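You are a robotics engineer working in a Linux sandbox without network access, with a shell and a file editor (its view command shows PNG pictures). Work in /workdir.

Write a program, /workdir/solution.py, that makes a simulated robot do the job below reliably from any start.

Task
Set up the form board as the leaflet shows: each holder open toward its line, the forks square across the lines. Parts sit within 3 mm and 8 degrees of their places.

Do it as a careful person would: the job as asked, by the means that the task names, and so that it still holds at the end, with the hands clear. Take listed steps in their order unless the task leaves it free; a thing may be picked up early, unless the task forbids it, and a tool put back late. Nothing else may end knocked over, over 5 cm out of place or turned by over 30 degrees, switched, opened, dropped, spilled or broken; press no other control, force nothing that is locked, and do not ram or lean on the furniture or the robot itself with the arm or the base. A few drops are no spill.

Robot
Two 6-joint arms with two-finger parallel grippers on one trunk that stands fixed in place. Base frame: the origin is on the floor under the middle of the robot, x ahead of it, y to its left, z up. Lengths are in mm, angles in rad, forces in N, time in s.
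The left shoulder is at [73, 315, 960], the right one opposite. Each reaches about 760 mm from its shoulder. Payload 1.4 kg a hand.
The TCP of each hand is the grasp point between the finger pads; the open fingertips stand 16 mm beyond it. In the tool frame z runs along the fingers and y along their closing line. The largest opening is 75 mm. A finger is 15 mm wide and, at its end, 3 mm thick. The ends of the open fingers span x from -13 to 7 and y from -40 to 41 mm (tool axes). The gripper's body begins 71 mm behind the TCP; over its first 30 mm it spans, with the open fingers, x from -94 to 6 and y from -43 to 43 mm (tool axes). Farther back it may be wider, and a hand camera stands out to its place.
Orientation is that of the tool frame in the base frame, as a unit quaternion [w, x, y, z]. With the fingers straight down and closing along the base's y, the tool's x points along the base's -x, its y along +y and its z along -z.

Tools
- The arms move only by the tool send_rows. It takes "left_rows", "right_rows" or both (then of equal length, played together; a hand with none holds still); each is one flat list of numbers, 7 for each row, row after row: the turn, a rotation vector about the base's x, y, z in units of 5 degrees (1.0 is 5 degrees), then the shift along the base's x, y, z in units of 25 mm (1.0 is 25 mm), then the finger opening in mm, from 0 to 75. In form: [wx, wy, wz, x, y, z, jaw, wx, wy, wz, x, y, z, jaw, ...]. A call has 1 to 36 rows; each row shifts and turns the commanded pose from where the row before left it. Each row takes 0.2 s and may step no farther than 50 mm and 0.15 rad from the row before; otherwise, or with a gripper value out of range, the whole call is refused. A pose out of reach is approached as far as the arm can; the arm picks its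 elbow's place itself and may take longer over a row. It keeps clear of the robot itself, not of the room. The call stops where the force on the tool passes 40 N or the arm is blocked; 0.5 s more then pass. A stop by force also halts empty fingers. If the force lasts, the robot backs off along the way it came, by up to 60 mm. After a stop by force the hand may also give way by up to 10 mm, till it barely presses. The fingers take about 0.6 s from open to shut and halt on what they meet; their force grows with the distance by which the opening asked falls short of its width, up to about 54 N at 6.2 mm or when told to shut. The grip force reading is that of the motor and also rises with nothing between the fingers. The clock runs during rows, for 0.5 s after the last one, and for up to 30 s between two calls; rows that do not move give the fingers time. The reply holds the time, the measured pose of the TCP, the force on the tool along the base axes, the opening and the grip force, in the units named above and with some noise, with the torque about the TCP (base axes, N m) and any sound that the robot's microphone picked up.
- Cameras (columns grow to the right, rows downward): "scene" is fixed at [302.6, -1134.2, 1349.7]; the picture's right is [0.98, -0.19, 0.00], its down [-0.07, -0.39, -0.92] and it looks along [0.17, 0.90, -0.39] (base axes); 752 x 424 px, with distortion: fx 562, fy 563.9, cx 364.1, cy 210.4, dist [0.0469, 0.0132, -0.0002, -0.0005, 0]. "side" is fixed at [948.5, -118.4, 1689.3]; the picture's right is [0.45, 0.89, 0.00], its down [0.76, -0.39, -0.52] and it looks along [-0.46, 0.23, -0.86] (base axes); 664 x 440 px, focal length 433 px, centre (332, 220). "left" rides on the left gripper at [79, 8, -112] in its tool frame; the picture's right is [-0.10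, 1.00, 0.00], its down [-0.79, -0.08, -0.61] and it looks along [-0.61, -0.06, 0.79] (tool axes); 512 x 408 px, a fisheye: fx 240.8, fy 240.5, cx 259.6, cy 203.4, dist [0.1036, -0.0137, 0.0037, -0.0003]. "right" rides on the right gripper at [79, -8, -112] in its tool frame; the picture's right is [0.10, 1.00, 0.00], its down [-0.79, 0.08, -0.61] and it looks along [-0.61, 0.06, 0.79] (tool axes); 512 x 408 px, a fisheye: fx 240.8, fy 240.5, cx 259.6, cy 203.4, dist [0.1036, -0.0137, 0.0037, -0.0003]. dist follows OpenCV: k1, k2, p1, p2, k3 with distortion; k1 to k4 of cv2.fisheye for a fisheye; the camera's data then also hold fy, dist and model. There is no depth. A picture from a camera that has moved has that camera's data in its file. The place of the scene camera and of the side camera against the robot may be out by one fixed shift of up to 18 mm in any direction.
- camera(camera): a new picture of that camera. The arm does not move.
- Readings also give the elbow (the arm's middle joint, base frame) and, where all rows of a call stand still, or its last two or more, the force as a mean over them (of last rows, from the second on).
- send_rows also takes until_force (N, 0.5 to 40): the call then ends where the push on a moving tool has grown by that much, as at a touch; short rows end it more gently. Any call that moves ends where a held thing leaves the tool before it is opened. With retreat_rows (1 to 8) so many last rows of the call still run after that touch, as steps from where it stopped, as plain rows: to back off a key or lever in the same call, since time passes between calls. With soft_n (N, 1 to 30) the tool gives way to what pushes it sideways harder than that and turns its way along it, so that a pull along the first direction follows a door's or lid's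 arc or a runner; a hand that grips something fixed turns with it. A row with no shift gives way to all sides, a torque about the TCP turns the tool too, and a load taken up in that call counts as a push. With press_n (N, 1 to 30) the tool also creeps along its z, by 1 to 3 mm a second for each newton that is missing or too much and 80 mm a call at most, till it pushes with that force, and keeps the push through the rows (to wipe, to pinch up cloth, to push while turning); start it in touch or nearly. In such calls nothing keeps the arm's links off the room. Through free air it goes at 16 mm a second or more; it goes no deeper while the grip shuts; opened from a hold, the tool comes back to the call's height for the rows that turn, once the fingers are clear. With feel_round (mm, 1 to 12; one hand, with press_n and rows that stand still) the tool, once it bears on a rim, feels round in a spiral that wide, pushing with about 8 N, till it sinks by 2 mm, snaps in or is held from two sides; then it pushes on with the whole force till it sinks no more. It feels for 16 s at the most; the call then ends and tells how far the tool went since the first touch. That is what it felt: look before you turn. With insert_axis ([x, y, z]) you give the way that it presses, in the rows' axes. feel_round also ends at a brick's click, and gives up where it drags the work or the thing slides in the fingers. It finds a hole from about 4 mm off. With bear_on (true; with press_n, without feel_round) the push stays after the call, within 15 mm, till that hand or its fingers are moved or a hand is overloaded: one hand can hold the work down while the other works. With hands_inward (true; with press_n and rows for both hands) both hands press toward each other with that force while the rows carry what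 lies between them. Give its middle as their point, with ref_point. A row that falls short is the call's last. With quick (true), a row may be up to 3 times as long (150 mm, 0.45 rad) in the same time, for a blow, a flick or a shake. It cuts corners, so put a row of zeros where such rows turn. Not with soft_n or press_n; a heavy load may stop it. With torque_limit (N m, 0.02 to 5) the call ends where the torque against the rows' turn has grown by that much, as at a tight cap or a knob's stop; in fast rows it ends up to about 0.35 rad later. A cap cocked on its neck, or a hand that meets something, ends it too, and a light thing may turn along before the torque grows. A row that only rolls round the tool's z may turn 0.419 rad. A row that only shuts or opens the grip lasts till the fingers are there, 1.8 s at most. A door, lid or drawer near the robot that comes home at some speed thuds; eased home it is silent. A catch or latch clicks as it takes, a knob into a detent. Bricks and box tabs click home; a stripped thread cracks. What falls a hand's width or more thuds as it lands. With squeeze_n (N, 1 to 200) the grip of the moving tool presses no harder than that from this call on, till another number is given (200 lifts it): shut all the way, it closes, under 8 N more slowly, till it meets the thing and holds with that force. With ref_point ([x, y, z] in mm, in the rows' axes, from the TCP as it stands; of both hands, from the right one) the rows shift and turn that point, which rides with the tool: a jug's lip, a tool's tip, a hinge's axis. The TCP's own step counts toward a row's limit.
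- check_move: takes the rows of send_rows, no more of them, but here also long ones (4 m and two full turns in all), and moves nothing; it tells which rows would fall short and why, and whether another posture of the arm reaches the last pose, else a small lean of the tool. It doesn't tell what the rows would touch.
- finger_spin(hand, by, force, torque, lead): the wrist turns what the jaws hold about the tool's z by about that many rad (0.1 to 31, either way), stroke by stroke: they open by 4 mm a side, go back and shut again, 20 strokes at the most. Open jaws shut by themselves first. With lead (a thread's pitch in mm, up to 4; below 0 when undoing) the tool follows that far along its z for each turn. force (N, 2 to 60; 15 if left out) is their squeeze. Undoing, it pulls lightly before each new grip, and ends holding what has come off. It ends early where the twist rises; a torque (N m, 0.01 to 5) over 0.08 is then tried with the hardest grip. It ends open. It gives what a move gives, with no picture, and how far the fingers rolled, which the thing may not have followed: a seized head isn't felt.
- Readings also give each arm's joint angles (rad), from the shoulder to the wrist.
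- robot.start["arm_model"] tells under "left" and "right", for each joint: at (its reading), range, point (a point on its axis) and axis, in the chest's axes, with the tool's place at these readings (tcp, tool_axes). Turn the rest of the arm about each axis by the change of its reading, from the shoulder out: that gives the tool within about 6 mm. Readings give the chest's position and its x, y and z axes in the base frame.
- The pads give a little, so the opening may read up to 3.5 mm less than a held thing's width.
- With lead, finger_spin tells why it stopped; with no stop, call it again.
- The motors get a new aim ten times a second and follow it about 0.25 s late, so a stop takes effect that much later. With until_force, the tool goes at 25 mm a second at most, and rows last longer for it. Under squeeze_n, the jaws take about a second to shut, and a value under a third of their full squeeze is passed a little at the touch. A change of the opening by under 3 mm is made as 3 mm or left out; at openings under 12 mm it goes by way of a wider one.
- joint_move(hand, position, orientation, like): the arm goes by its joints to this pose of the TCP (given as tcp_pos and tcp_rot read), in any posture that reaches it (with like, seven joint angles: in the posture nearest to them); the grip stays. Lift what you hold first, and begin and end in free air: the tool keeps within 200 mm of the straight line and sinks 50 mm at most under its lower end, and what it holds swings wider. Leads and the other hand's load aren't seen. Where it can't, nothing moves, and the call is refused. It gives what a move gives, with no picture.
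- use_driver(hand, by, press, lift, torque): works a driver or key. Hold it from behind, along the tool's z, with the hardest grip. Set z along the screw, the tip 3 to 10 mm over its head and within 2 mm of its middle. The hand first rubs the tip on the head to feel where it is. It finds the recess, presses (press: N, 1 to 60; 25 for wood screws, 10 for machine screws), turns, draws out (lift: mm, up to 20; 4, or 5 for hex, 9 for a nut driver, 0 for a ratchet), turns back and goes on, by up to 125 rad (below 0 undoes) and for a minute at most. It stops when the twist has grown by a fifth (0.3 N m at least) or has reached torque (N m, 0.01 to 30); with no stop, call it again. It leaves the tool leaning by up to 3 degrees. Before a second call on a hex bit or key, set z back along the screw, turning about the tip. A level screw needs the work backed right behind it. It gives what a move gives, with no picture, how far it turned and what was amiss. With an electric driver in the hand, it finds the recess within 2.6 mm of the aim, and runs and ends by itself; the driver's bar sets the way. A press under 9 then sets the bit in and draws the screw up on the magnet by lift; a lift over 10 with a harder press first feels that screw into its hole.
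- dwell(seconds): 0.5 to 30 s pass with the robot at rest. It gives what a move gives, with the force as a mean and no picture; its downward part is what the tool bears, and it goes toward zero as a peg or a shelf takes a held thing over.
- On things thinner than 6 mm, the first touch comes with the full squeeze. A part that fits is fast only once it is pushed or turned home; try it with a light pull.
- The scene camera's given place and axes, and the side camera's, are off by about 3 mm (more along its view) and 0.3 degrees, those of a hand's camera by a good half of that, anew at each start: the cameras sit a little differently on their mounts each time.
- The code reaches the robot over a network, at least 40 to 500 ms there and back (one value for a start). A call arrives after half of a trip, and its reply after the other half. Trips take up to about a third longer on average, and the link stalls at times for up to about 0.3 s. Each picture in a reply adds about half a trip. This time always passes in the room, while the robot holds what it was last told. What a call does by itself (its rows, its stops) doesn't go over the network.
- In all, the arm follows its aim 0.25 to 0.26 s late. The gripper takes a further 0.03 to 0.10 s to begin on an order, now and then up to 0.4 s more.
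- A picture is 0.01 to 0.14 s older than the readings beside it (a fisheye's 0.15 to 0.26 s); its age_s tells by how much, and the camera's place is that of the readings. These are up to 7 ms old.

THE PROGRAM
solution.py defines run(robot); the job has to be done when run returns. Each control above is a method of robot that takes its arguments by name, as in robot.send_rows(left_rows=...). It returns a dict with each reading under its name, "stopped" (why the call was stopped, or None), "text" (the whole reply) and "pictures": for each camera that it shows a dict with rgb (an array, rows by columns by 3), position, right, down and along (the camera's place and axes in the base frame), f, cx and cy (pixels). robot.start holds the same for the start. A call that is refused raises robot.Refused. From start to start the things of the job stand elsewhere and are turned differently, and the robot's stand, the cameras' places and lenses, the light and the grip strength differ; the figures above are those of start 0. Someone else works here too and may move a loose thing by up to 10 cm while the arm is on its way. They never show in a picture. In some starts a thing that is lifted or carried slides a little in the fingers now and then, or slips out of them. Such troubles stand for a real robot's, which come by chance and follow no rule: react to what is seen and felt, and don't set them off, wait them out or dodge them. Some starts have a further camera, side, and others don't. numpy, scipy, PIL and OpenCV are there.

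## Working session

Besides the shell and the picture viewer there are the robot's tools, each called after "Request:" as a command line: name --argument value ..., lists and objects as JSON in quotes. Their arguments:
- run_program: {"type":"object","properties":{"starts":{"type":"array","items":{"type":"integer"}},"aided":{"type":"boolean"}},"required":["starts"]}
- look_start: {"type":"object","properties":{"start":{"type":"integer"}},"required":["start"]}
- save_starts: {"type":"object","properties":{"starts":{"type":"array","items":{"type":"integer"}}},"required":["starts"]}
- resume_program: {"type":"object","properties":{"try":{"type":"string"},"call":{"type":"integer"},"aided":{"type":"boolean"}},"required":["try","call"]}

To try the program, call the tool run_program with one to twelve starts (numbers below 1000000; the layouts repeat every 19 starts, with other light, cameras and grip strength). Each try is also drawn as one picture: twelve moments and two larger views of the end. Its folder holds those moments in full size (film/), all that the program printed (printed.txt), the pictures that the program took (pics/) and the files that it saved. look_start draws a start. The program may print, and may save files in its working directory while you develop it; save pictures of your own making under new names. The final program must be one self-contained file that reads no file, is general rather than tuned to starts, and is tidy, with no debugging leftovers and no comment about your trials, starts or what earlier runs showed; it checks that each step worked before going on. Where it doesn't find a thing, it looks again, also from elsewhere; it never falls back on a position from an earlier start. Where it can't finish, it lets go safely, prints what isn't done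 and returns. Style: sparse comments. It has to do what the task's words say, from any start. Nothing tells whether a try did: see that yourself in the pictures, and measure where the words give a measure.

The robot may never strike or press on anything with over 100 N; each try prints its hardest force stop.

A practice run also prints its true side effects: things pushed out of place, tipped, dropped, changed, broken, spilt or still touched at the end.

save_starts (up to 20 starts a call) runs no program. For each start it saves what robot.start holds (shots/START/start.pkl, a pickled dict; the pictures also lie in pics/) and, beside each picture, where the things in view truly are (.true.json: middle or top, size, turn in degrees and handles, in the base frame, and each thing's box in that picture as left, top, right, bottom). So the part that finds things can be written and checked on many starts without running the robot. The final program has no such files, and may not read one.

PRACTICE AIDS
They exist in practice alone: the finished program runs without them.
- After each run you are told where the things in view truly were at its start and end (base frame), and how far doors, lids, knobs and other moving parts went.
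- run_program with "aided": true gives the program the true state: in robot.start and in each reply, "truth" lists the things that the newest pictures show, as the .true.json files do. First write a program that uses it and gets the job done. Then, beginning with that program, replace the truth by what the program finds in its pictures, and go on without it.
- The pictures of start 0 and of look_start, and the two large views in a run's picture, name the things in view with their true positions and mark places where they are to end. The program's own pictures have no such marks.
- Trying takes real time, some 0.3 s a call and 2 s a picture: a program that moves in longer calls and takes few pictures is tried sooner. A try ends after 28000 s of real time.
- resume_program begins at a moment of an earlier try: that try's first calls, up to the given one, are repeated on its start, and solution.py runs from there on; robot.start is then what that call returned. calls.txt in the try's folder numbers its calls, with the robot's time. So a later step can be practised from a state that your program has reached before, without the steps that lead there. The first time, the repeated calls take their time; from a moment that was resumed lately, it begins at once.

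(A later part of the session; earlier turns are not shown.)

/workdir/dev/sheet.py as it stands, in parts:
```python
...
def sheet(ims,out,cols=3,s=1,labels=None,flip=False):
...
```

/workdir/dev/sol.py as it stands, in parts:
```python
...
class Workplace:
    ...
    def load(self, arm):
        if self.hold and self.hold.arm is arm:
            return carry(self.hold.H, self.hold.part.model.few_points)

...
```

Request:
run_program --starts '[304,305,306,307,308,309]'

```text
start 304: the program ran to its end; ended at 1019 s after 523 calls; force stops 0; side effects: none; picture: runs/035_start304/film.png
truly, at the start (base frame, mm): clip nest middle [317.0, 233.0, 762.0], turned 98.0 degrees; clip nest middle [558.0, 355.0, 762.0], turned 20.0 degrees; guide post middle [362.0, 567.0, 776.0], turned 36.0 degrees; guide post middle [328.0, 132.0, 776.0], turned -19.0 degrees; guide post middle [677.0, 539.0, 776.0], turned 107.0 degrees; guide post middle [332.0, 428.0, 776.0], turned 52.0 degrees; routing fork middle [535.0, 462.0, 783.0], turned -90.0 degrees; routing fork middle [535.0, 408.0, 783.0], turned -90.0 degrees; routing fork middle [585.0, 462.0, 783.0], turned -90.0 degrees; routing fork middle [585.0, 408.0, 783.0], turned -90.0 degrees; routing fork middle [635.0, 462.0, 783.0], turned -90.0 degrees; connector holder middle [488.0, -338.0, 762.0], turned -26.0 degrees; connector holder middle [583.0, -333.0, 762.0], turned 29.0 degrees; connector holder middle [662.0, -292.0, 762.0], turned 150.0 degrees; connector holder middle [316.0, -229.0, 758.0], turned -95.0 degrees
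truly, at the end (base frame, mm): clip nest middle [510.0, 122.0, 768.0], turned -119.0 degrees; clip nest middle [420.0, -48.0, 768.0], turned -103.0 degrees; guide post middle [483.0, 88.0, 782.0], turned -64.0 degrees; guide post middle [539.0, -8.0, 782.0], turned 180.0 degrees; guide post middle [455.0, 39.0, 782.0], turned 105.0 degrees; guide post middle [535.0, 194.0, 782.0], turned 180.0 degrees; routing fork middle [545.0, -55.0, 783.0], turned -46.0 degrees; routing fork middle [576.0, 170.0, 783.0], turned 180.0 degrees; routing fork middle [510.0, 25.0, 783.0], turned -90.0 degrees; routing fork middle [510.0, 240.0, 783.0], turned -90.0 degrees; routing fork middle [420.0, -5.0, 783.0], turned -90.0 degrees; connector holder middle [510.0, 300.0, 768.0], turned 90.0 degrees; connector holder middle [628.0, 170.0, 768.0], turned 0.0 degrees; connector holder middle [420.0, -102.0, 768.0], turned -90.0 degrees; connector holder middle [590.0, -100.0, 768.0], turned -45.0 degrees

start 305: the program ran to its end; ended at 869 s after 502 calls; force stops 0; side effects: none; picture: runs/035_start305/film.png
truly, at the start (base frame, mm): clip nest middle [386.0, 362.0, 762.0], turned -42.0 degrees; clip nest middle [467.0, 330.0, 762.0], turned -110.0 degrees; guide post middle [233.0, 186.0, 776.0], turned 87.0 degrees; guide post middle [707.0, 108.0, 776.0], turned -157.0 degrees; guide post middle [617.0, 113.0, 776.0], turned -49.0 degrees; guide post middle [614.0, 166.0, 776.0], turned 83.0 degrees; routing fork middle [435.0, 262.0, 783.0], turned -90.0 degrees; routing fork middle [435.0, 208.0, 783.0], turned -90.0 degrees; routing fork middle [485.0, 262.0, 783.0], turned -90.0 degrees; routing fork middle [485.0, 208.0, 783.0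], turned -90.0 degrees; routing fork middle [535.0, 262.0, 783.0], turned -90.0 degrees; connector holder middle [257.0, -538.0, 762.0], turned -3.0 degrees; connector holder middle [244.0, -375.0, 762.0], turned 107.0 degrees; connector holder middle [583.0, -301.0, 763.0], turned 126.0 degrees; connector holder middle [340.0, -489.0, 758.0], turned 107.0 degrees; form board leaflet middle [740.0, -140.0, 873.0], turned -94.0 degrees
truly, at the end (base frame, mm): clip nest middle [410.0, -78.0, 768.0], turned -58.0 degrees; clip nest middle [320.0, -248.0, 768.0], turned 171.0 degrees; guide post middle [439.0, -208.0, 782.0], turned -145.0 degrees; guide post middle [355.0, -161.0, 782.0], turned 172.0 degrees; guide post middle [383.0, -112.0, 782.0], turned -22.0 degrees; guide post middle [435.0, -6.0, 782.0], turned 128.0 degrees; routing fork middle [410.0, -175.0, 783.0], turned -90.0 degrees; routing fork middle [445.0, -255.0, 783.0], turned -45.0 degrees; routing fork middle [320.0, -205.0, 783.0], turned -90.0 degrees; routing fork middle [476.0, -30.0, 783.0], turned -180.0 degrees; routing fork middle [410.0, 40.0, 783.0], turned -90.0 degrees; connector holder middle [410.0, 101.0, 768.0], turned 90.0 degrees; connector holder middle [528.0, -30.0, 768.0], turned 0.0 degrees; connector holder middle [320.0, -302.0, 768.0], turned -90.0 degrees; connector holder middle [490.0, -300.0, 768.0], turned -45.0 degrees

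start 306: the program ran to its end; ended at 1118 s after 605 calls; force stops 0; side effects: none; picture: runs/035_start306/film.png
truly, at the start (base frame, mm): clip nest middle [353.0, 472.0, 762.0], turned 175.0 degrees; clip nest middle [555.0, 444.0, 762.0], turned 14.0 degrees; guide post middle [506.0, 273.0, 760.0], turned -172.0 degrees; guide post middle [476.0, 443.0, 777.0], turned -26.0 degrees; guide post middle [600.0, 274.0, 760.0], turned -90.0 degrees; guide post middle [280.0, 149.0, 776.0], turned 86.0 degrees; routing fork middle [485.0, 362.0, 783.0], turned -90.0 degrees; routing fork middle [485.0, 308.0, 783.0], turned -90.0 degrees; routing fork middle [535.0, 362.0, 783.0], turned -90.0 degrees; routing fork middle [535.0, 308.0, 783.0], turned -96.0 degrees; routing fork middle [585.0, 362.0, 783.0], turned -90.0 degrees; connector holder middle [446.0, -455.0, 762.0], turned 104.0 degrees; connector holder middle [279.0, -246.0, 758.0], turned 58.0 degrees; connector holder middle [630.0, -314.0, 758.0], turned -96.0 degrees; connector holder middle [287.0, -359.0, 762.0], turned 123.0 degrees
truly, at the end (base frame, mm): clip nest middle [460.0, 22.0, 768.0], turned -47.0 degrees; clip nest middle [370.0, -148.0, 768.0], turned -72.0 degrees; guide post middle [433.0, -12.0, 782.0], turned -83.0 degrees; guide post middle [485.0, 94.0, 782.0], turned -70.0 degrees; guide post middle [405.0, -61.0, 782.0], turned -148.0 degrees; guide post middle [489.0, -108.0, 782.0], turned -113.0 degrees; routing fork middle [526.0, 70.0, 783.0], turned 1.0 degrees; routing fork middle [460.0, 140.0, 783.0], turned -90.0 degrees; routing fork middle [370.0, -105.0, 783.0], turned -90.0 degrees; routing fork middle [495.0, -155.0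, 783.0], turned -45.0 degrees; routing fork middle [460.0, -75.0, 783.0], turned -89.0 degrees; connector holder middle [460.0, 200.0, 768.0], turned 90.0 degrees; connector holder middle [578.0, 70.0, 768.0], turned 0.0 degrees; connector holder middle [370.0, -202.0, 768.0], turned -90.0 degrees; connector holder middle [540.0, -200.0, 768.0], turned -45.0 degrees

start 307: the program ran to its end; ended at 1111 s after 592 calls; force stops 0; side effects: none; picture: runs/035_start307/film.png
truly, at the start (base frame, mm): clip nest middle [714.0, 158.0, 762.0], turned 51.0 degrees; clip nest middle [744.0, 338.0, 762.0], turned -105.0 degrees; guide post middle [279.0, 144.0, 776.0], turned 62.0 degrees; guide post middle [351.0, 450.0, 777.0], turned 137.0 degrees; guide post middle [670.0, 231.0, 776.0], turned -15.0 degrees; guide post middle [443.0, 223.0, 760.0], turned -23.0 degrees; routing fork middle [485.0, 312.0, 783.0], turned -90.0 degrees; routing fork middle [485.0, 258.0, 783.0], turned -90.0 degrees; routing fork middle [535.0, 312.0, 783.0], turned -90.0 degrees; routing fork middle [535.0, 258.0, 783.0], turned -90.0 degrees; routing fork middle [585.0, 312.0, 783.0], turned -90.0 degrees; connector holder middle [477.0, -307.0, 758.0], turned -1.0 degrees; connector holder middle [302.0, -312.0, 758.0], turned -172.0 degrees; connector holder middle [289.0, -447.0, 762.0], turned 60.0 degrees; connector holder middle [377.0, -491.0, 762.0], turned -26.0 degrees
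truly, at the end (base frame, mm): clip nest middle [370.0, -198.0, 768.0], turned -12.0 degrees; clip nest middle [460.0, -28.0, 768.0], turned -151.0 degrees; guide post middle [489.0, -158.0, 782.0], turned -144.0 degrees; guide post middle [485.0, 44.0, 782.0], turned 141.0 degrees; guide post middle [433.0, -62.0, 782.0], turned -19.0 degrees; guide post middle [405.0, -111.0, 782.0], turned -80.0 degrees; routing fork middle [448.0, -48.0, 767.0], turned 130.0 degrees; routing fork middle [460.0, 90.0, 783.0], turned -90.0 degrees; routing fork middle [460.0, -125.0, 783.0], turned -91.0 degrees; routing fork middle [495.0, -205.0, 783.0], turned -46.0 degrees; routing fork middle [370.0, -155.0, 783.0], turned -90.0 degrees; connector holder middle [460.0, 150.0, 768.0], turned 90.0 degrees; connector holder middle [578.0, 20.0, 768.0], turned 0.0 degrees; connector holder middle [370.0, -252.0, 768.0], turned -90.0 degrees; connector holder middle [540.0, -250.0, 768.0], turned -45.0 degrees
Not done: the black fork at (66, 70) on the board

start 308: the program ran to its end; ended at 907 s after 525 calls; force stops 0; side effects: none; picture: runs/035_start308/film.png
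truly, at the start (base frame, mm): clip nest middle [645.0, 463.0, 762.0], turned -30.0 degrees; clip nest middle [293.0, 172.0, 762.0], turned -163.0 degrees; guide post middle [280.0, 530.0, 776.0], turned -45.0 degrees; guide post middle [273.0, 124.0, 776.0], turned 159.0 degrees; guide post middle [655.0, 232.0, 776.0], turned -88.0 degrees; guide post middle [272.0, 262.0, 776.0], turned -171.0 degrees; routing fork middle [485.0, 412.0, 783.0], turned -90.0 degrees; routing fork middle [485.0, 358.0, 783.0], turned -90.0 degrees; routing fork middle [535.0, 412.0, 783.0], turned -90.0 degrees; routing fork middle [535.0, 358.0, 783.0], turned -90.0 degrees; routing fork middle [585.0, 412.0, 783.0], turned -90.0 degrees; connector holder middle [320.0, -388.0, 762.0], turned -123.0 degrees; connector holder middle [447.0, -333.0, 764.0], turned 79.0 degrees; connector holder middle [691.0, -327.0, 762.0], turned 5.0 degrees; connector holder middle [525.0, -208.0, 758.0], turned 175.0 degrees
truly, at the end (base frame, mm): clip nest middle [370.0, -98.0, 768.0], turned -131.0 degrees; clip nest middle [460.0, 72.0, 768.0], turned -132.0 degrees; guide post middle [433.0, 38.0, 782.0], turned 60.0 degrees; guide post middle [489.0, -58.0, 782.0], turned 110.0 degrees; guide post middle [405.0, -11.0, 782.0], turned 5.0 degrees; guide post middle [485.0, 144.0, 782.0], turned 154.0 degrees; routing fork middle [460.0, -25.0, 783.0], turned -90.0 degrees; routing fork middle [495.0, -105.0, 783.0], turned -46.0 degrees; routing fork middle [460.0, 190.0, 783.0], turned -90.0 degrees; routing fork middle [526.0, 120.0, 783.0], turned -180.0 degrees; routing fork middle [370.0, -55.0, 783.0], turned -90.0 degrees; connector holder middle [460.0, 250.0, 768.0],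 turned 90.0 degrees; connector holder middle [578.0, 120.0, 768.0], turned 0.0 degrees; connector holder middle [370.0, -152.0, 768.0], turned -90.0 degrees; connector holder middle [540.0, -150.0, 768.0], turned -45.0 degrees

start 309: the program ran to its end; ended at 1086 s after 523 calls; force stops 0; side effects: none; picture: runs/035_start309/film.png
truly, at the start (base frame, mm): clip nest middle [446.0, 217.0, 762.0], turned 139.0 degrees; clip nest middle [277.0, 188.0, 762.0], turned 82.0 degrees; guide post middle [449.0, 404.0, 776.0], turned -116.0 degrees; guide post middle [278.0, 130.0, 776.0], turned 178.0 degrees; guide post middle [622.0, 153.0, 776.0], turned -33.0 degrees; guide post middle [523.0, 202.0, 776.0], turned 109.0 degrees; routing fork middle [485.0, 312.0, 783.0], turned -90.0 degrees; routing fork middle [485.0, 258.0, 783.0], turned -90.0 degrees; routing fork middle [535.0, 312.0, 783.0], turned -90.0 degrees; routing fork middle [535.0, 258.0, 783.0], turned -90.0 degrees; routing fork middle [585.0, 312.0, 783.0], turned -90.0 degrees; connector holder middle [577.0, -317.0, 767.0], turned -113.0 degrees; connector holder middle [281.0, -291.0, 762.0], turned -67.0 degrees; connector holder middle [500.0, -484.0, 762.0], turned 106.0 degrees; connector holder middle [399.0, -499.0, 762.0], turned 161.0 degrees
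truly, at the end (base frame, mm): clip nest middle [370.0, -198.0, 768.0], turned 60.0 degrees; clip nest middle [460.0, -28.0, 768.0], turned -102.0 degrees; guide post middle [485.0, 44.0, 782.0], turned -165.0 degrees; guide post middle [489.0, -158.0, 782.0], turned -35.0 degrees; guide post middle [405.0, -111.0, 782.0], turned -70.0 degrees; guide post middle [433.0, -62.0, 782.0], turned 55.0 degrees; routing fork middle [495.0, -205.0, 783.0], turned -45.0 degrees; routing fork middle [460.0, -125.0, 783.0], turned -90.0 degrees; routing fork middle [526.0, 21.0, 783.0], turned 0.0 degrees; routing fork middle [460.0, 90.0, 783.0], turned -90.0 degrees; routing fork middle [370.0, -155.0, 783.0], turned -90.0 degrees; connector holder middle [460.0, 151.0, 768.0], turned 90.0 degrees; connector holder middle [578.0, 20.0, 768.0], turned 0.0 degrees; connector holder middle [370.0, -251.0, 768.0], turned -90.0 degrees; connector holder middle [540.0, -250.0, 768.0], turned -45.0 degrees
```

View /workdir/runs/035_start307/film.png

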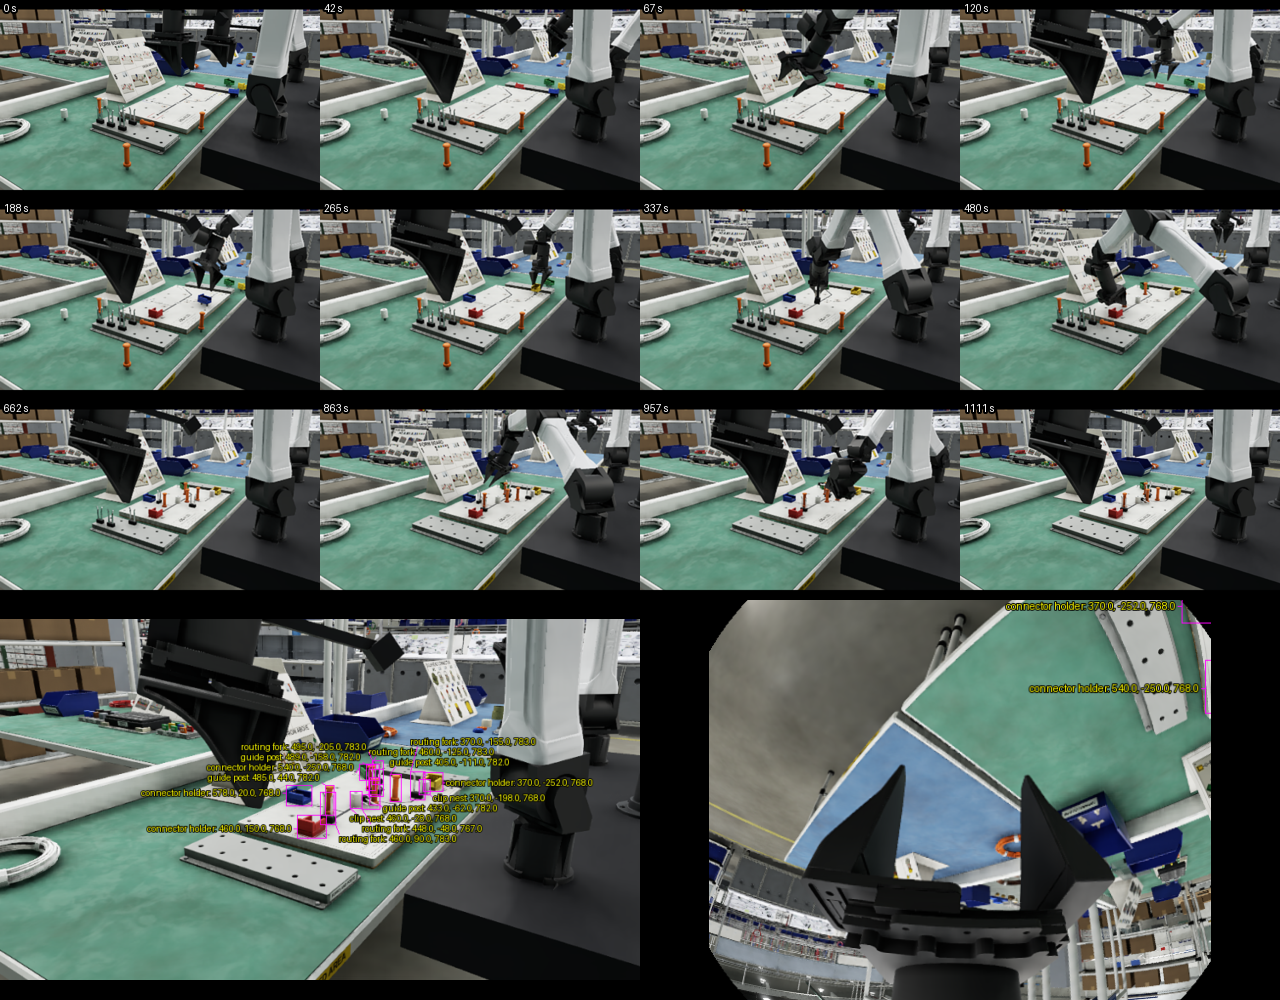

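```bash
cd /workdir/runs/035_start307 && cat printed.txt | head; grep -nE "left the tool|blocked|stopped" calls.txt | cut -c1-250; wc -l calls.txt; tail -75 calls.txt | cut -c1-130; ls pics | wc -l
```

```text
Not done: the black fork at (66, 70) on the board
592 calls.txt
518 962.0 s send_rows
519 962.2 s check_move
520 965.0 s send_rows
521 965.2 s camera
522 966.8 s check_move
523 969.9 s send_rows
524 970.1 s camera
525 971.0 s check_move
526 974.3 s send_rows
527 974.5 s camera
528 978.0 s check_move
529 980.9 s send_rows
530 981.0 s camera
531 981.7 s check_move
532 985.0 s send_rows
533 985.2 s camera
534 987.9 s check_move
535 990.7 s send_rows
536 990.9 s camera
537 991.7 s check_move
538 994.6 s send_rows
539 994.9 s camera
540 996.4 s check_move
541 1001.5 s send_rows
542 1001.7 s camera
543 1003.1 s check_move
544 1006.2 s send_rows
545 1006.4 s camera
546 1007.3 s check_move
547 1010.6 s send_rows
548 1010.8 s camera
549 1011.9 s check_move
550 1017.4 s send_rows
551 1017.6 s check_move
552 1021.5 s send_rows
553 1021.7 s camera
554 1022.6 s check_move
555 1025.7 s send_rows
556 1025.9 s camera
557 1034.9 s check_move
558 1039.0 s send_rows
559 1039.3 s check_move
560 1043.8 s send_rows
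561 1044.0 s camera
562 1045.3 s check_move
563 1048.4 s send_rows
564 1048.6 s camera
565 1053.4 s check_move
566 1056.5 s send_rows
567 1056.7 s camera
568 1060.5 s check_move
569 1063.8 s send_rows
570 1064.0 s camera
571 1065.0 s check_move
572 1068.8 s send_rows
573 1069.1 s camera
574 1070.5 s check_move
575 1074.2 s send_rows
576 1074.5 s camera
577 1075.6 s check_move
578 1079.4 s send_rows
579 1079.6 s camera
580 1080.8 s check_move
581 1084.0 s send_rows
582 1084.3 s camera
583 1085.2 s check_move
584 1090.4 s send_rows
585 1090.6 s check_move
586 1094.7 s send_rows
587 1094.9 s camera
588 1095.7 s check_move
589 1098.8 s send_rows
590 1099.0 s camera
591 1106.8 s check_move
592 1111.1 s send_rows
272
```

```bash
cd /workdir/runs/035_start307 && ls pics | grep png | tr '\n' ' ' | cut -c1-2600; echo; sed -n 335,520p calls.txt | awk '{printf "%s:%s:%s ", $1,int($2),substr($4,1,2)}'; cat /workdir/dev/sheet.py | head -30
```

```text
000_left.png 000_right.png 000_scene.png 000_side.png 006_right.png 010_right.png 014_right.png 017_right.png 021_right.png 024_right.png 028_right.png 031_right.png 035_right.png 039_right.png 045_left.png 050_left.png 053_left.png 057_left.png 061_left.png 064_left.png 069_left.png 076_right.png 083_right.png 089_right.png 099_right.png 103_right.png 107_right.png 113_right.png 119_right.png 123_right.png 126_right.png 132_left.png 139_left.png 143_left.png 153_left.png 159_right.png 164_right.png 168_right.png 177_right.png 181_right.png 185_right.png 189_right.png 199_right.png 205_left.png 211_left.png 216_left.png 225_left.png 229_left.png 234_left.png 238_left.png 247_left.png 253_right.png 256_right.png 259_right.png 263_right.png 270_right.png 277_right.png 283_left.png 289_left.png 293_left.png 303_left.png 306_left.png 311_left.png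 316_left.png 325_left.png 328_left.png 333_left.png 338_left.png 345_left.png 351_left.png 355_left.png 360_left.png 368_left.png 371_left.png 376_left.png 382_left.png 389_left.png 392_left.png 395_left.png 398_left.png 404_right.png 410_right.png 417_right.png 425_right.png 430_left.png 434_left.png 439_left.png 447_left.png 450_left.png 455_left.png 460_left.png 468_left.png 471_left.png 477_left.png 484_left.png 492_left.png 495_left.png 498_left.png 503_right.png 506_right.png 511_left.png 521_left.png 524_left.png 527_left.png 530_left.png 535_right.png 539_right.png 542_right.png 545_right.png 548_right.png 551_right.png 557_right.png 562_right.png 565_right.png 572_right.png 575_right.png 578_right.png 581_right.png 584_right.png 587_right.png 590_right.png 593_right.png 596_right.png 600_right.png 605_left.png 608_left.png 613_right.png 616_right.png 619_right.png 623_right.png 626_right.png 629_right.png 632_right.png 635_right.png 640_left.png 643_left.png 

335:618:ch 336:620:se 337:621:ch 338:627:se 339:627:ca 340:630:se 341:631:ch 342:636:se 343:638:se 344:638:ch 345:641:se 346:641:ca 347:643:ch 348:646:se 349:646:ca 350:647:ch 351:650:se 352:650:ca 353:651:ch 354:654:se 355:654:ca 356:657:ch 357:662:se 358:662:ch 359:667:se 360:668:ca 361:669:ch 362:672:se 363:673:se 364:674:se 365:676:se 366:676:ca 367:677:ch 368:679:se 369:680:ch 370:688:se 371:689:ch 372:690:se 373:690:ca 374:692:se 375:692:ch 376:698:se 377:700:se 378:700:ch 379:703:se 380:703:ca 381:704:ch 382:709:se 383:709:ch 384:713:se 385:714:ca 386:715:ch 387:717:se 388:719:se 389:719:ca 390:720:ch 391:722:se 392:723:ch 393:727:se 394:728:ca 395:730:se 396:730:ch 397:736:se 398:738:se 399:738:ch 400:741:se 401:741:ca 402:742:ch 403:747:se 404:747:ca 405:748:ch 406:751:se 407:752:se 408:754:se 409:754:ca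 410:755:ch 411:757:se 412:758:ch 413:764:se 414:764:ca 415:766:se 416:767:ch 417:772:se 418:774:se 419:774:ch 420:777:se 421:777:ca 422:778:ch 423:783:se 424:783:ca 425:784:ch 426:786:se 427:788:se 428:789:se 429:790:se 430:791:ca 431:791:ch 432:794:se 433:796:ch 434:804:se 435:804:ch 436:806:se 437:806:ca 438:808:se 439:809:ch 440:814:se 441:816:se 442:817:ch 443:819:se 444:820:ca 445:820:ch 446:824:se 447:824:ca 448:825:ch 449:828:se 450:829:ca 451:829:ch 452:835:se 453:835:ch 454:841:se 455:841:ca 456:842:ch 457:845:se 458:845:ca 459:850:ch 460:856:se 461:856:ch 462:862:se 463:862:ca 464:863:ch 465:866:se 466:867:se 467:868:se 468:870:se 469:872:se 470:872:ch 471:875:se 472:875:ca 473:876:ch 474:880:se 475:880:ca 476:881:ch 477:886:se 478:886:ca 479:887:ch 480:891:se 481:891:ca 482:892:ch 483:898:se 484:899:ch 485:904:se 486:905:ca 487:906:ch 488:909:se 489:909:ca 490:910:ch 491:913:se 492:913:ca 493:915:ch 494:918:se 495:918:ca 496:919:ch 497:922:se 498:922:ca 499:924:ch 500:927:se 501:927:ca 502:928:ch 503:930:se 504:931:se 505:932:se 506:934:se 507:934:ca 508:936:ch 509:938:se 510:938:ch 511:944:se 512:944:ca 513:945:ch 514:953:se 515:953:ca 516:957:ch 517:960:se 518:962:se 519:962:ch 520:965:se import sys,pickle,cv2,numpy as np
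def sheet(ims,out,cols=3,s=1,labels=None,flip=False):
    o=[]
    for i,im in enumerate(ims):
        if flip: im=im[::-1,::-1]
        im=cv2.resize(np.ascontiguousarray(im[...,::-1]),None,fx=s,fy=s,interpolation=cv2.INTER_CUBIC if s>=1 else cv2.INTER_AREA)
        cv2.putText(im,str(labels[i] if labels else i),(3,16),0,.55,(0,255,255),2);o.append(im)
    H=max(a.shape[0] for a in o);W=max(a.shape[1] for a in o)
    o=[cv2.copyMakeBorder(a,0,H-a.shape[0],0,W-a.shape[1],0) for a in o]
    while len(o)%cols:o.append(np.zeros_like(o[0]))
    cv2.imwrite(out,np.vstack([np.hstack(o[i:i+cols]) for i in range(0,len(o),cols)]))
if __name__=='__main__':
    L=pickle.load(open(sys.argv[1],'rb'));idx=eval(sys.argv[2])
    sheet([L[i]['cam']['rgb'] for i in idx],sys.argv[3],int(sys.argv[4]),float(sys.argv[5]),list(idx),True)
```

```bash
cd /workdir/dev && python3 - <<'EOF'
import cv2,glob
from sheet import sheet
L=[f for f in sorted(glob.glob('/workdir/runs/035_start307/pics/*.png')) if int(f.split('/')[-1][:3]) in (389,392,395,398,404,410,417,425,430,521,535,539,542,548,551,557,562,565,572,575)]
sheet([cv2.imread(f)[...,::-1] for f in L],'/workdir/dev/_a.png',5,0.75,[f.split('/')[-1][:-4] for f in L],True)
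EOF
```

```text
(no output)
```

View /workdir/dev/_a.png

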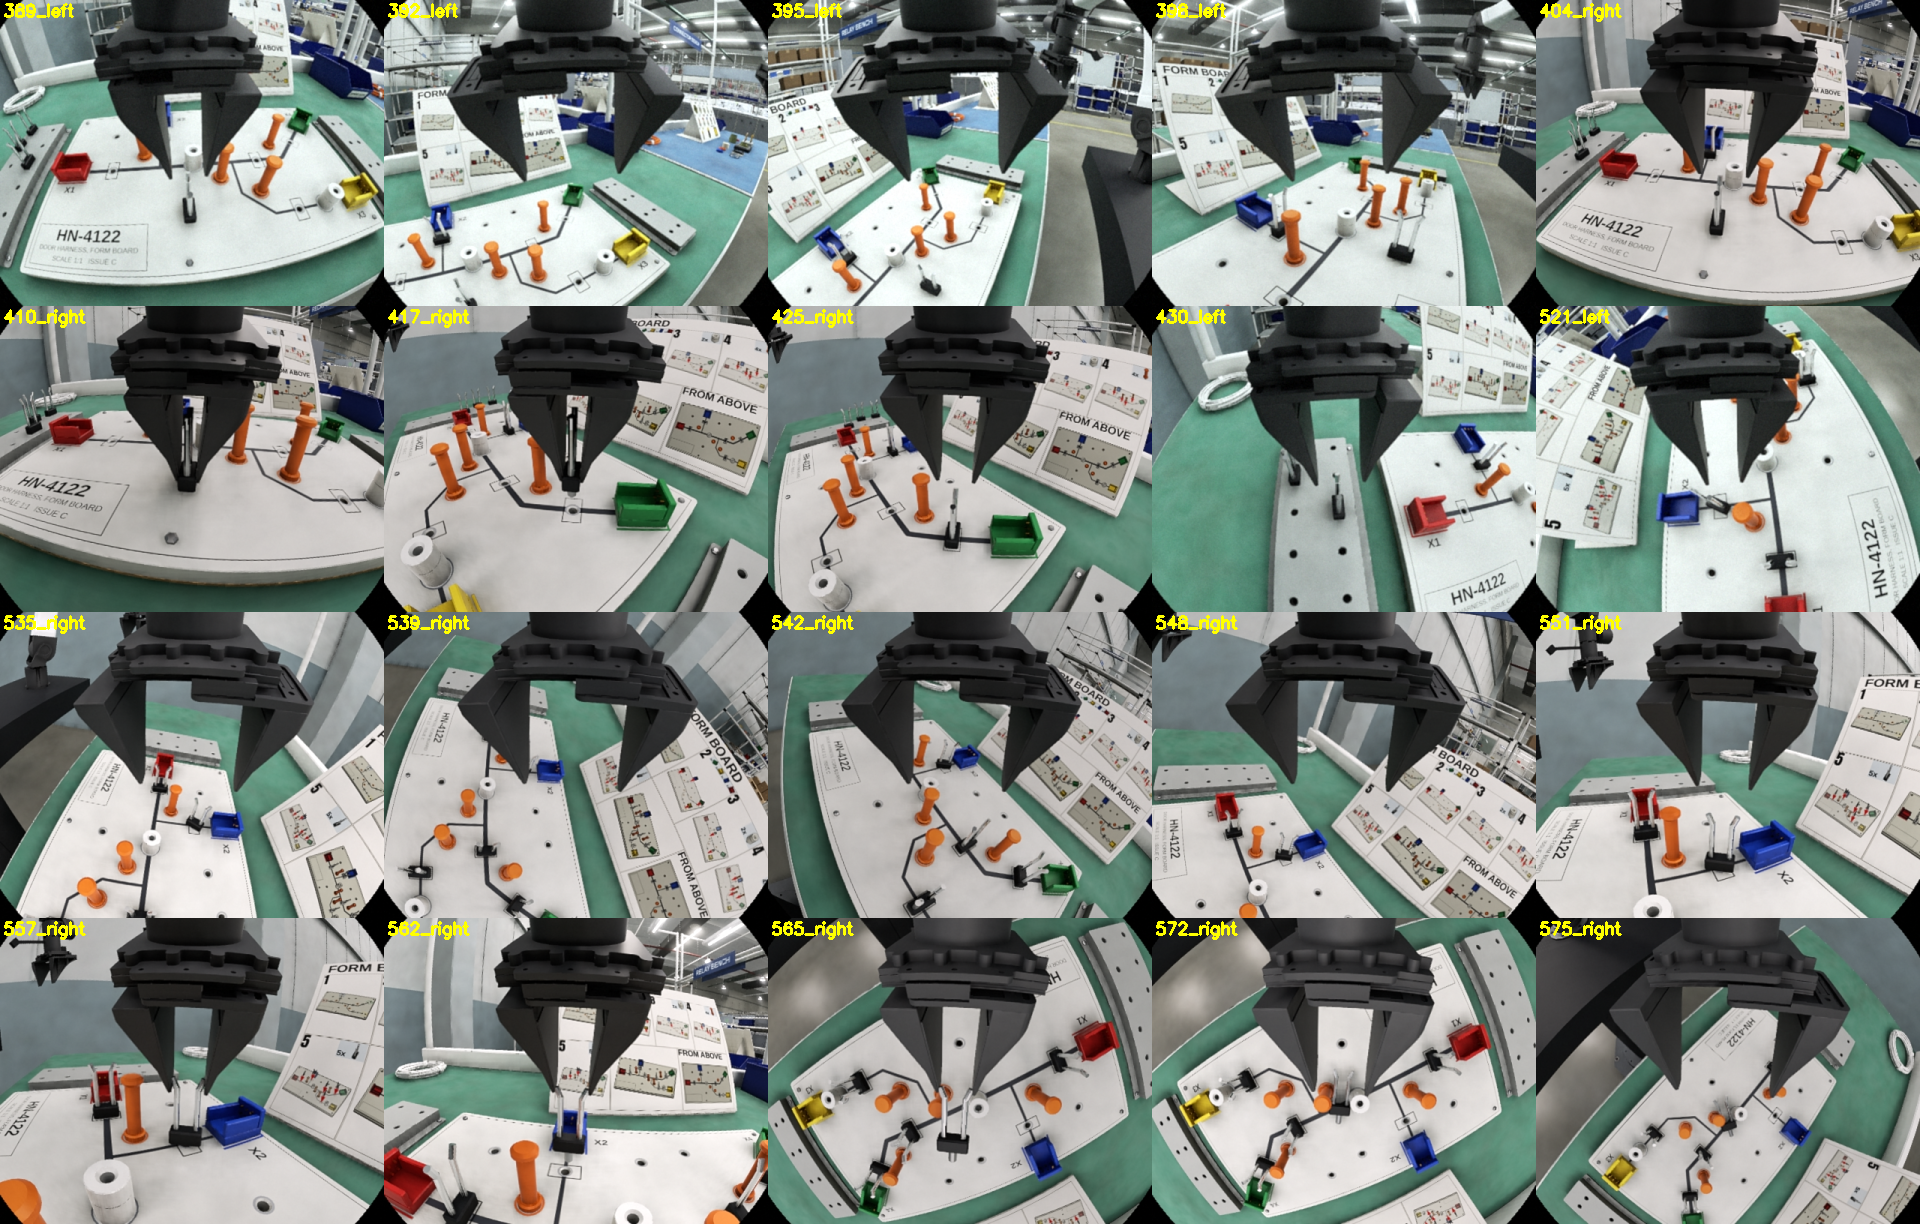

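```bash
cd /workdir/dev && python3 - <<'EOF'
import cv2,glob
from sheet import sheet
L=[f for f in sorted(glob.glob('/workdir/runs/035_start307/pics/*.png')) if int(f.split('/')[-1][:3]) in (351,355,360,368,371,376,548,551,557,562,565,572)]
sheet([cv2.imread(f)[...,::-1][20:300,90:430] for f in L],'/workdir/dev/_a.png',4,1.45,[f.split('/')[-1][:-4] for f in L],True)
EOF
sed -n 495,520p ../runs/035_start307/calls.txt | tr '\n' ';'; cat ../runs/035_start307/pics/565_right.json | tr -d ' \n' | cut -c1-400; echo; cat ../runs/035_start307/pics/562_right.json | tr -d ' \n' | cut -c1-400
```

```text
495 918.9 s camera;496 919.5 s check_move;497 922.7 s send_rows;498 922.9 s camera;499 924.4 s check_move;500 927.5 s send_rows;501 927.7 s camera;502 928.5 s check_move;503 930.6 s send_rows;504 931.8 s send_rows;505 932.9 s send_rows;506 934.6 s send_rows;507 934.8 s camera;508 936.2 s check_move;509 938.5 s send_rows;510 938.8 s check_move;511 944.3 s send_rows;512 944.5 s camera;513 945.8 s check_move;514 953.7 s send_rows;515 953.9 s camera;516 957.4 s check_move;517 960.3 s send_rows;518 962.0 s send_rows;519 962.2 s check_move;520 965.0 s send_rows;{"position":[400.3,-25.0,979.5],"right":[-0.4673,-0.8828,0.0469],"down":[-0.8824,0.4625,-0.0865],"along":[0.0546,-0.0819,-0.9951],"f":240.8,"cx":259.6,"cy":203.4,"fy":240.5,"dist":[0.1036,-0.0137,0.0037,-0.0003],"model":"fisheye","age_s":0.192}

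{"position":[397.1,6.0,899.2],"right":[-0.0669,0.9971,-0.0366],"down":[0.3111,0.0556,0.9488],"along":[0.9481,0.0521,-0.3139],"f":240.8,"cx":259.6,"cy":203.4,"fy":240.5,"dist":[0.1036,-0.0137,0.0037,-0.0003],"model":"fisheye","age_s":0.206}
```

View /workdir/dev/_a.png

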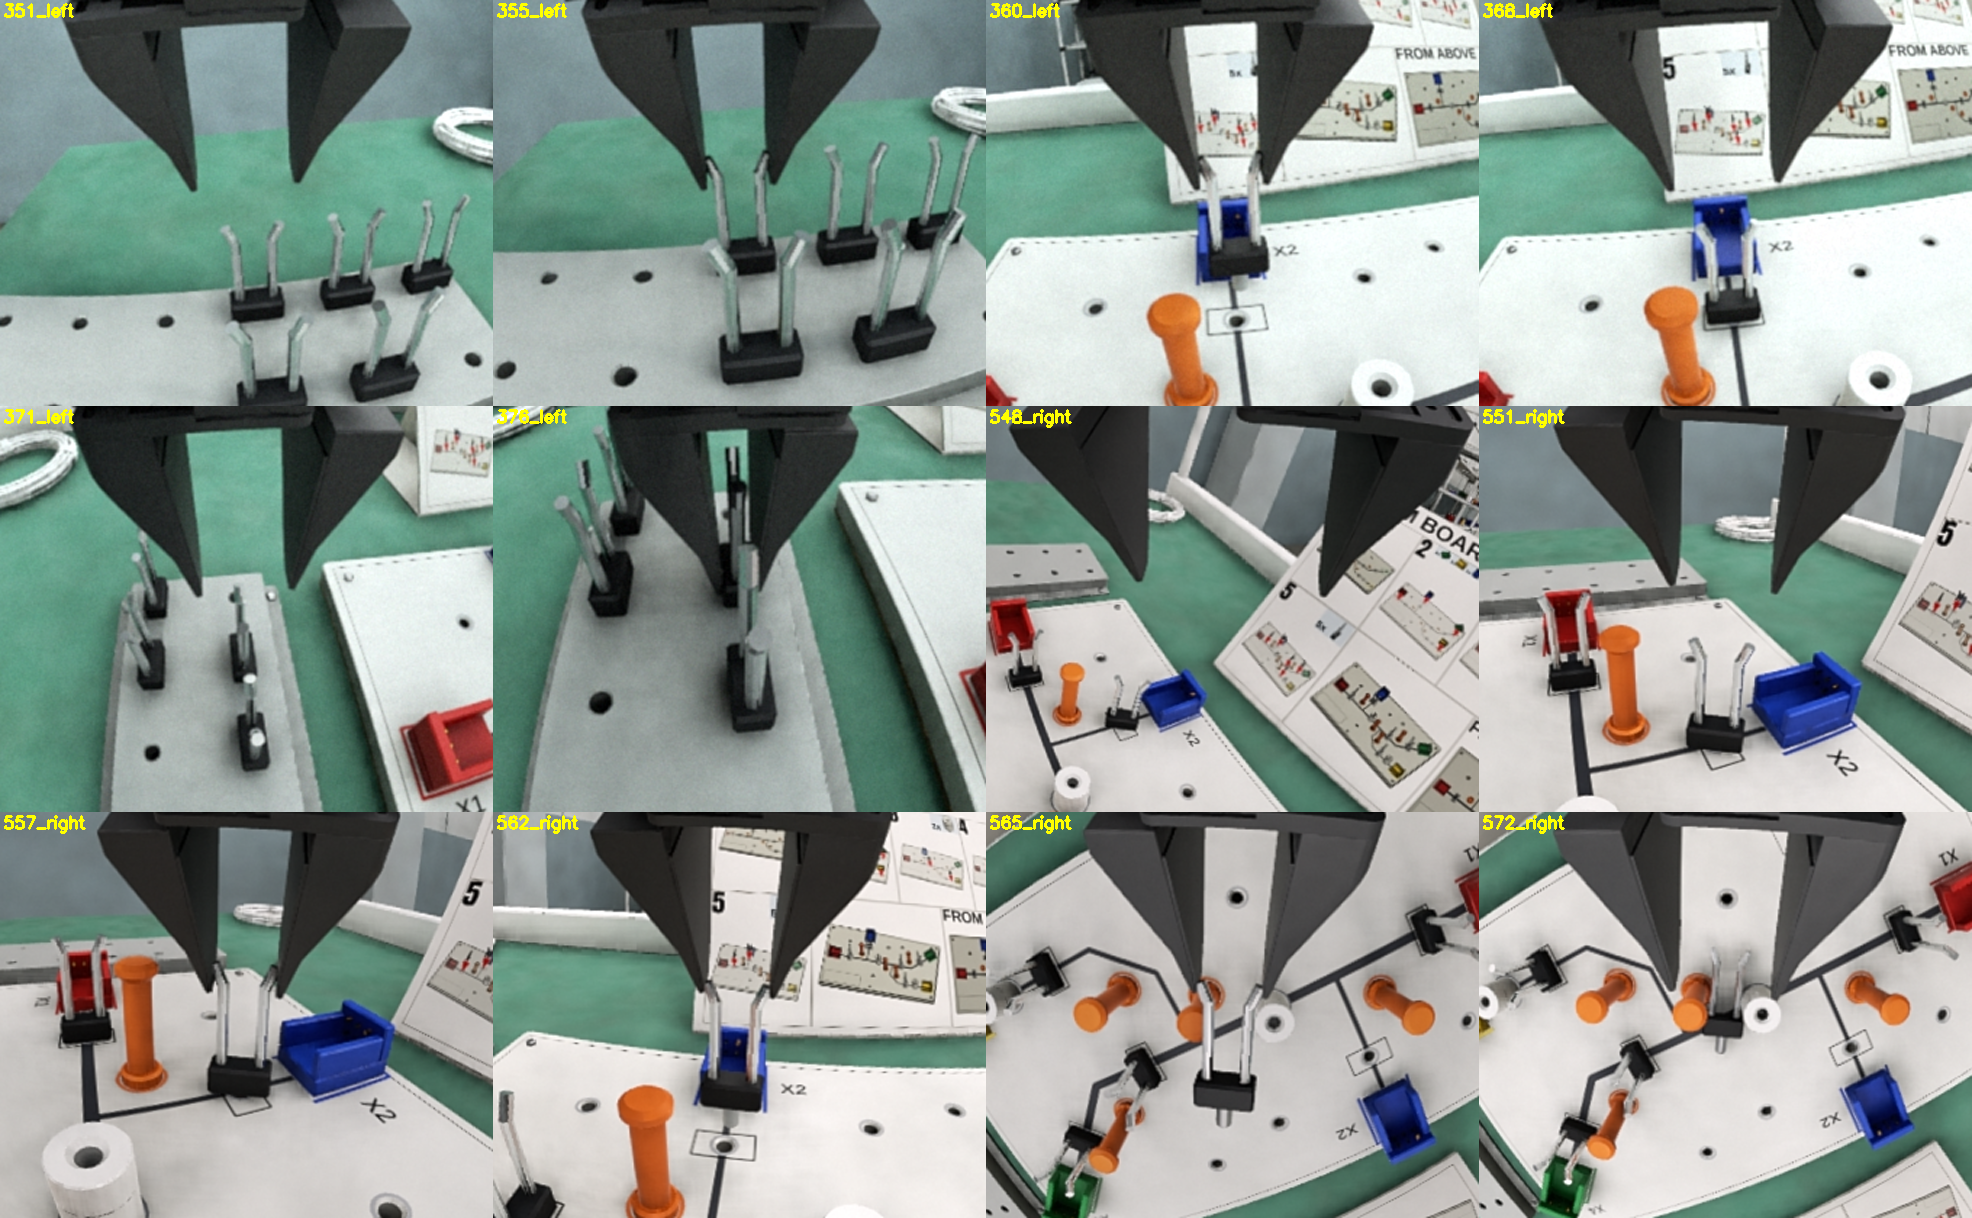

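```bash
cd /workdir/dev && python3 - <<'EOF'
import cv2,glob,json,numpy as np
from sheet import sheet
ims=[];lab=[]
for f in sorted(glob.glob('/workdir/runs/035_start307/pics/*.png')):
    n=int(f.split('/')[-1][:3])
    if not 368<=n<=540: continue
    c=json.load(open(f[:-4]+'.json'));R=np.array([c['right'],c['down'],c['along']]);X=R@(np.array([526,20,775.])-c['position'])
    th=np.arctan2(np.hypot(*X[:2]),X[2]);d=c['dist'];r=th*(1+d[0]*th**2+d[1]*th**4);u=c['cx']+c['f']*r*X[0]/np.hypot(*X[:2]);v=c['cy']+c['f']*r*X[1]/np.hypot(*X[:2])
    if not(0<u<512 and 0<v<408): continue
    im=cv2.copyMakeBorder(cv2.imread(f)[...,::-1],60,60,60,60,0);ims.append(im[int(v):int(v)+120,int(u):int(u)+120]);lab.append(f.split('/')[-1][:-4])
sheet(ims,'/workdir/dev/_a.png',7,2.2,lab,True)
EOF
```

```text
(no output)
```

View /workdir/dev/_a.png

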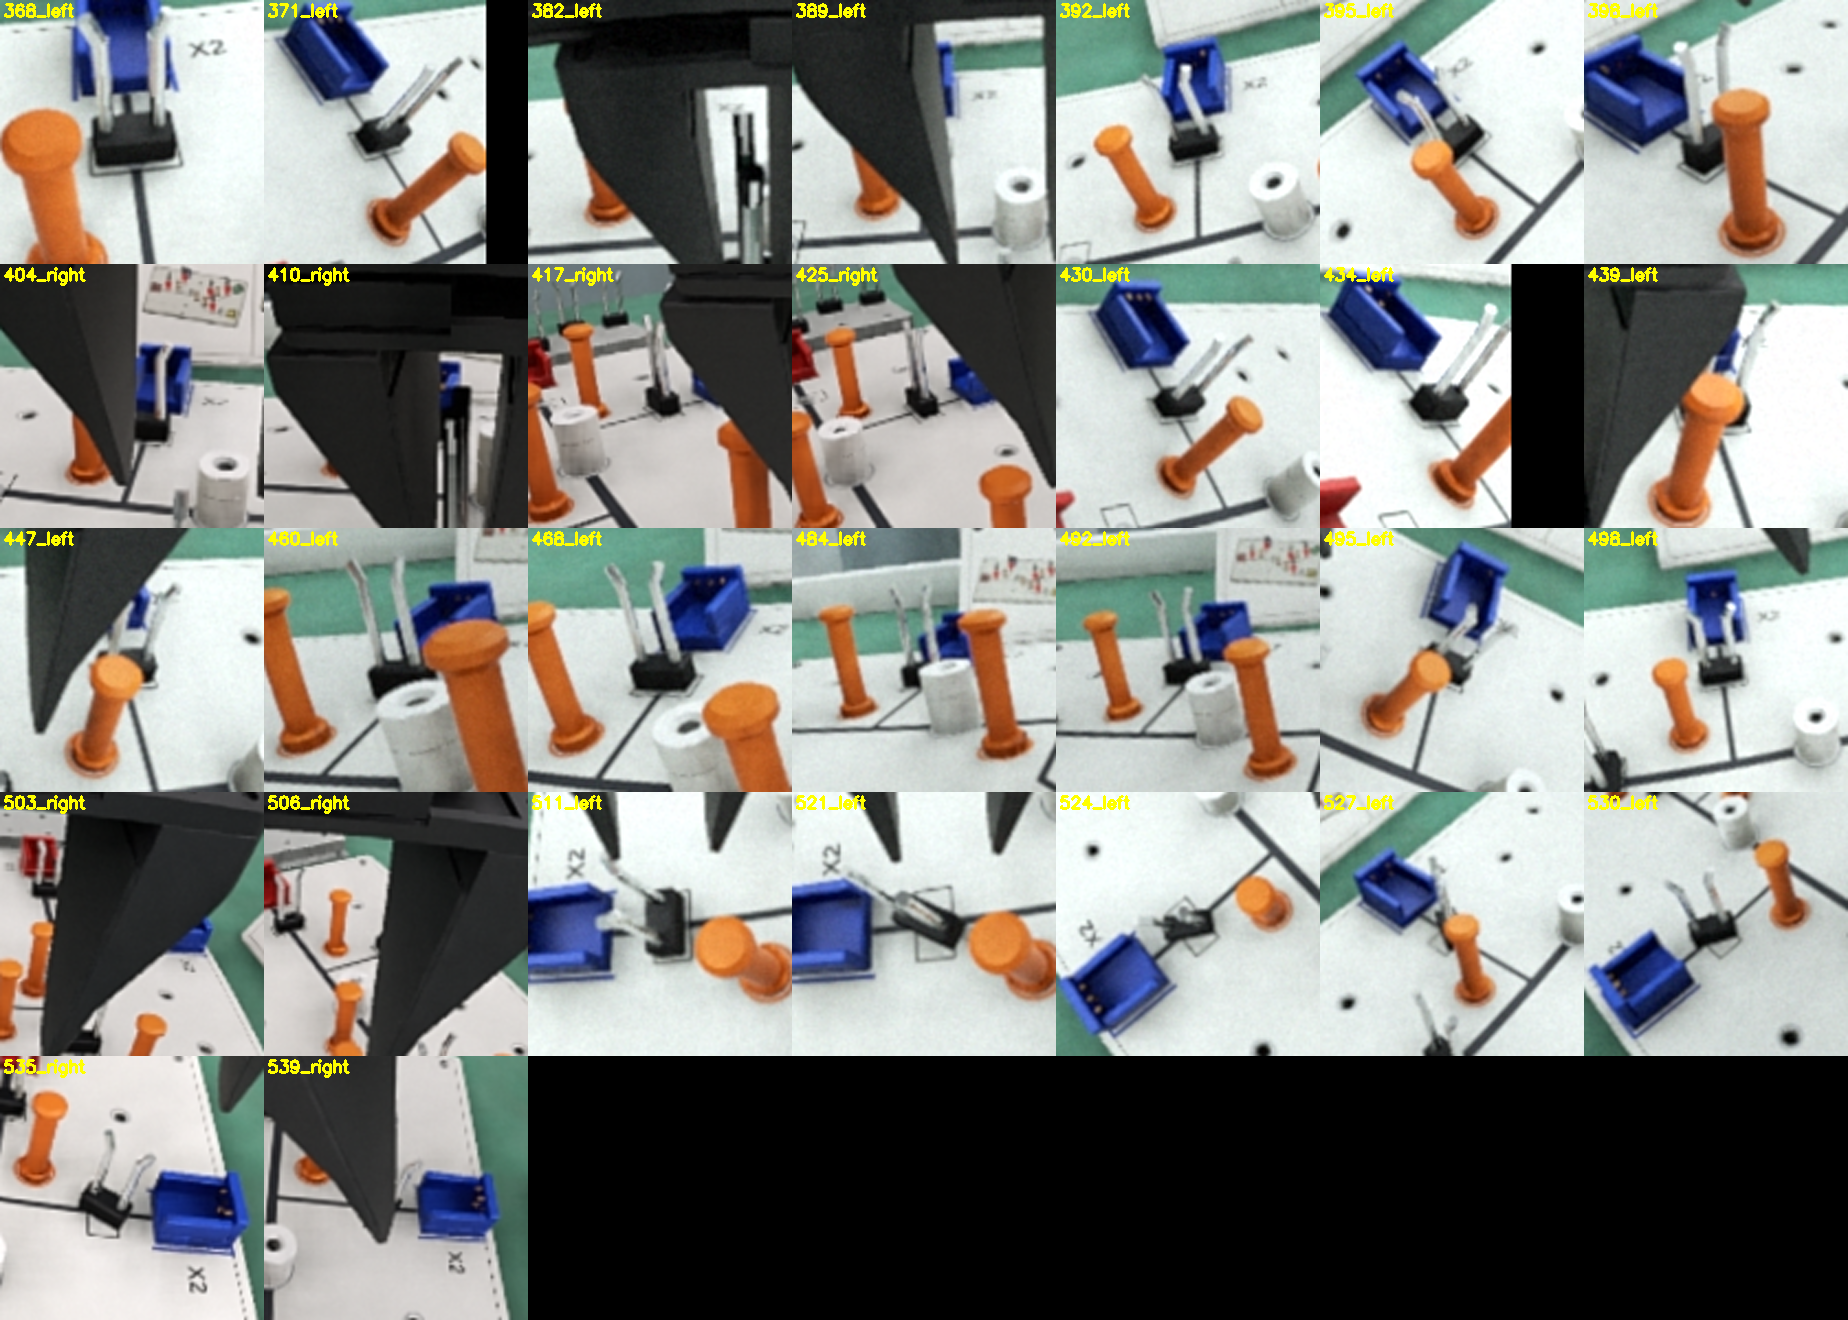

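Request:
save_starts --starts '[307]'

```text
shots/307: start.pkl, pics/000_scene.true.json, pics/000_right.true.json, pics/000_left.true.json, pics/000_side.true.json
```

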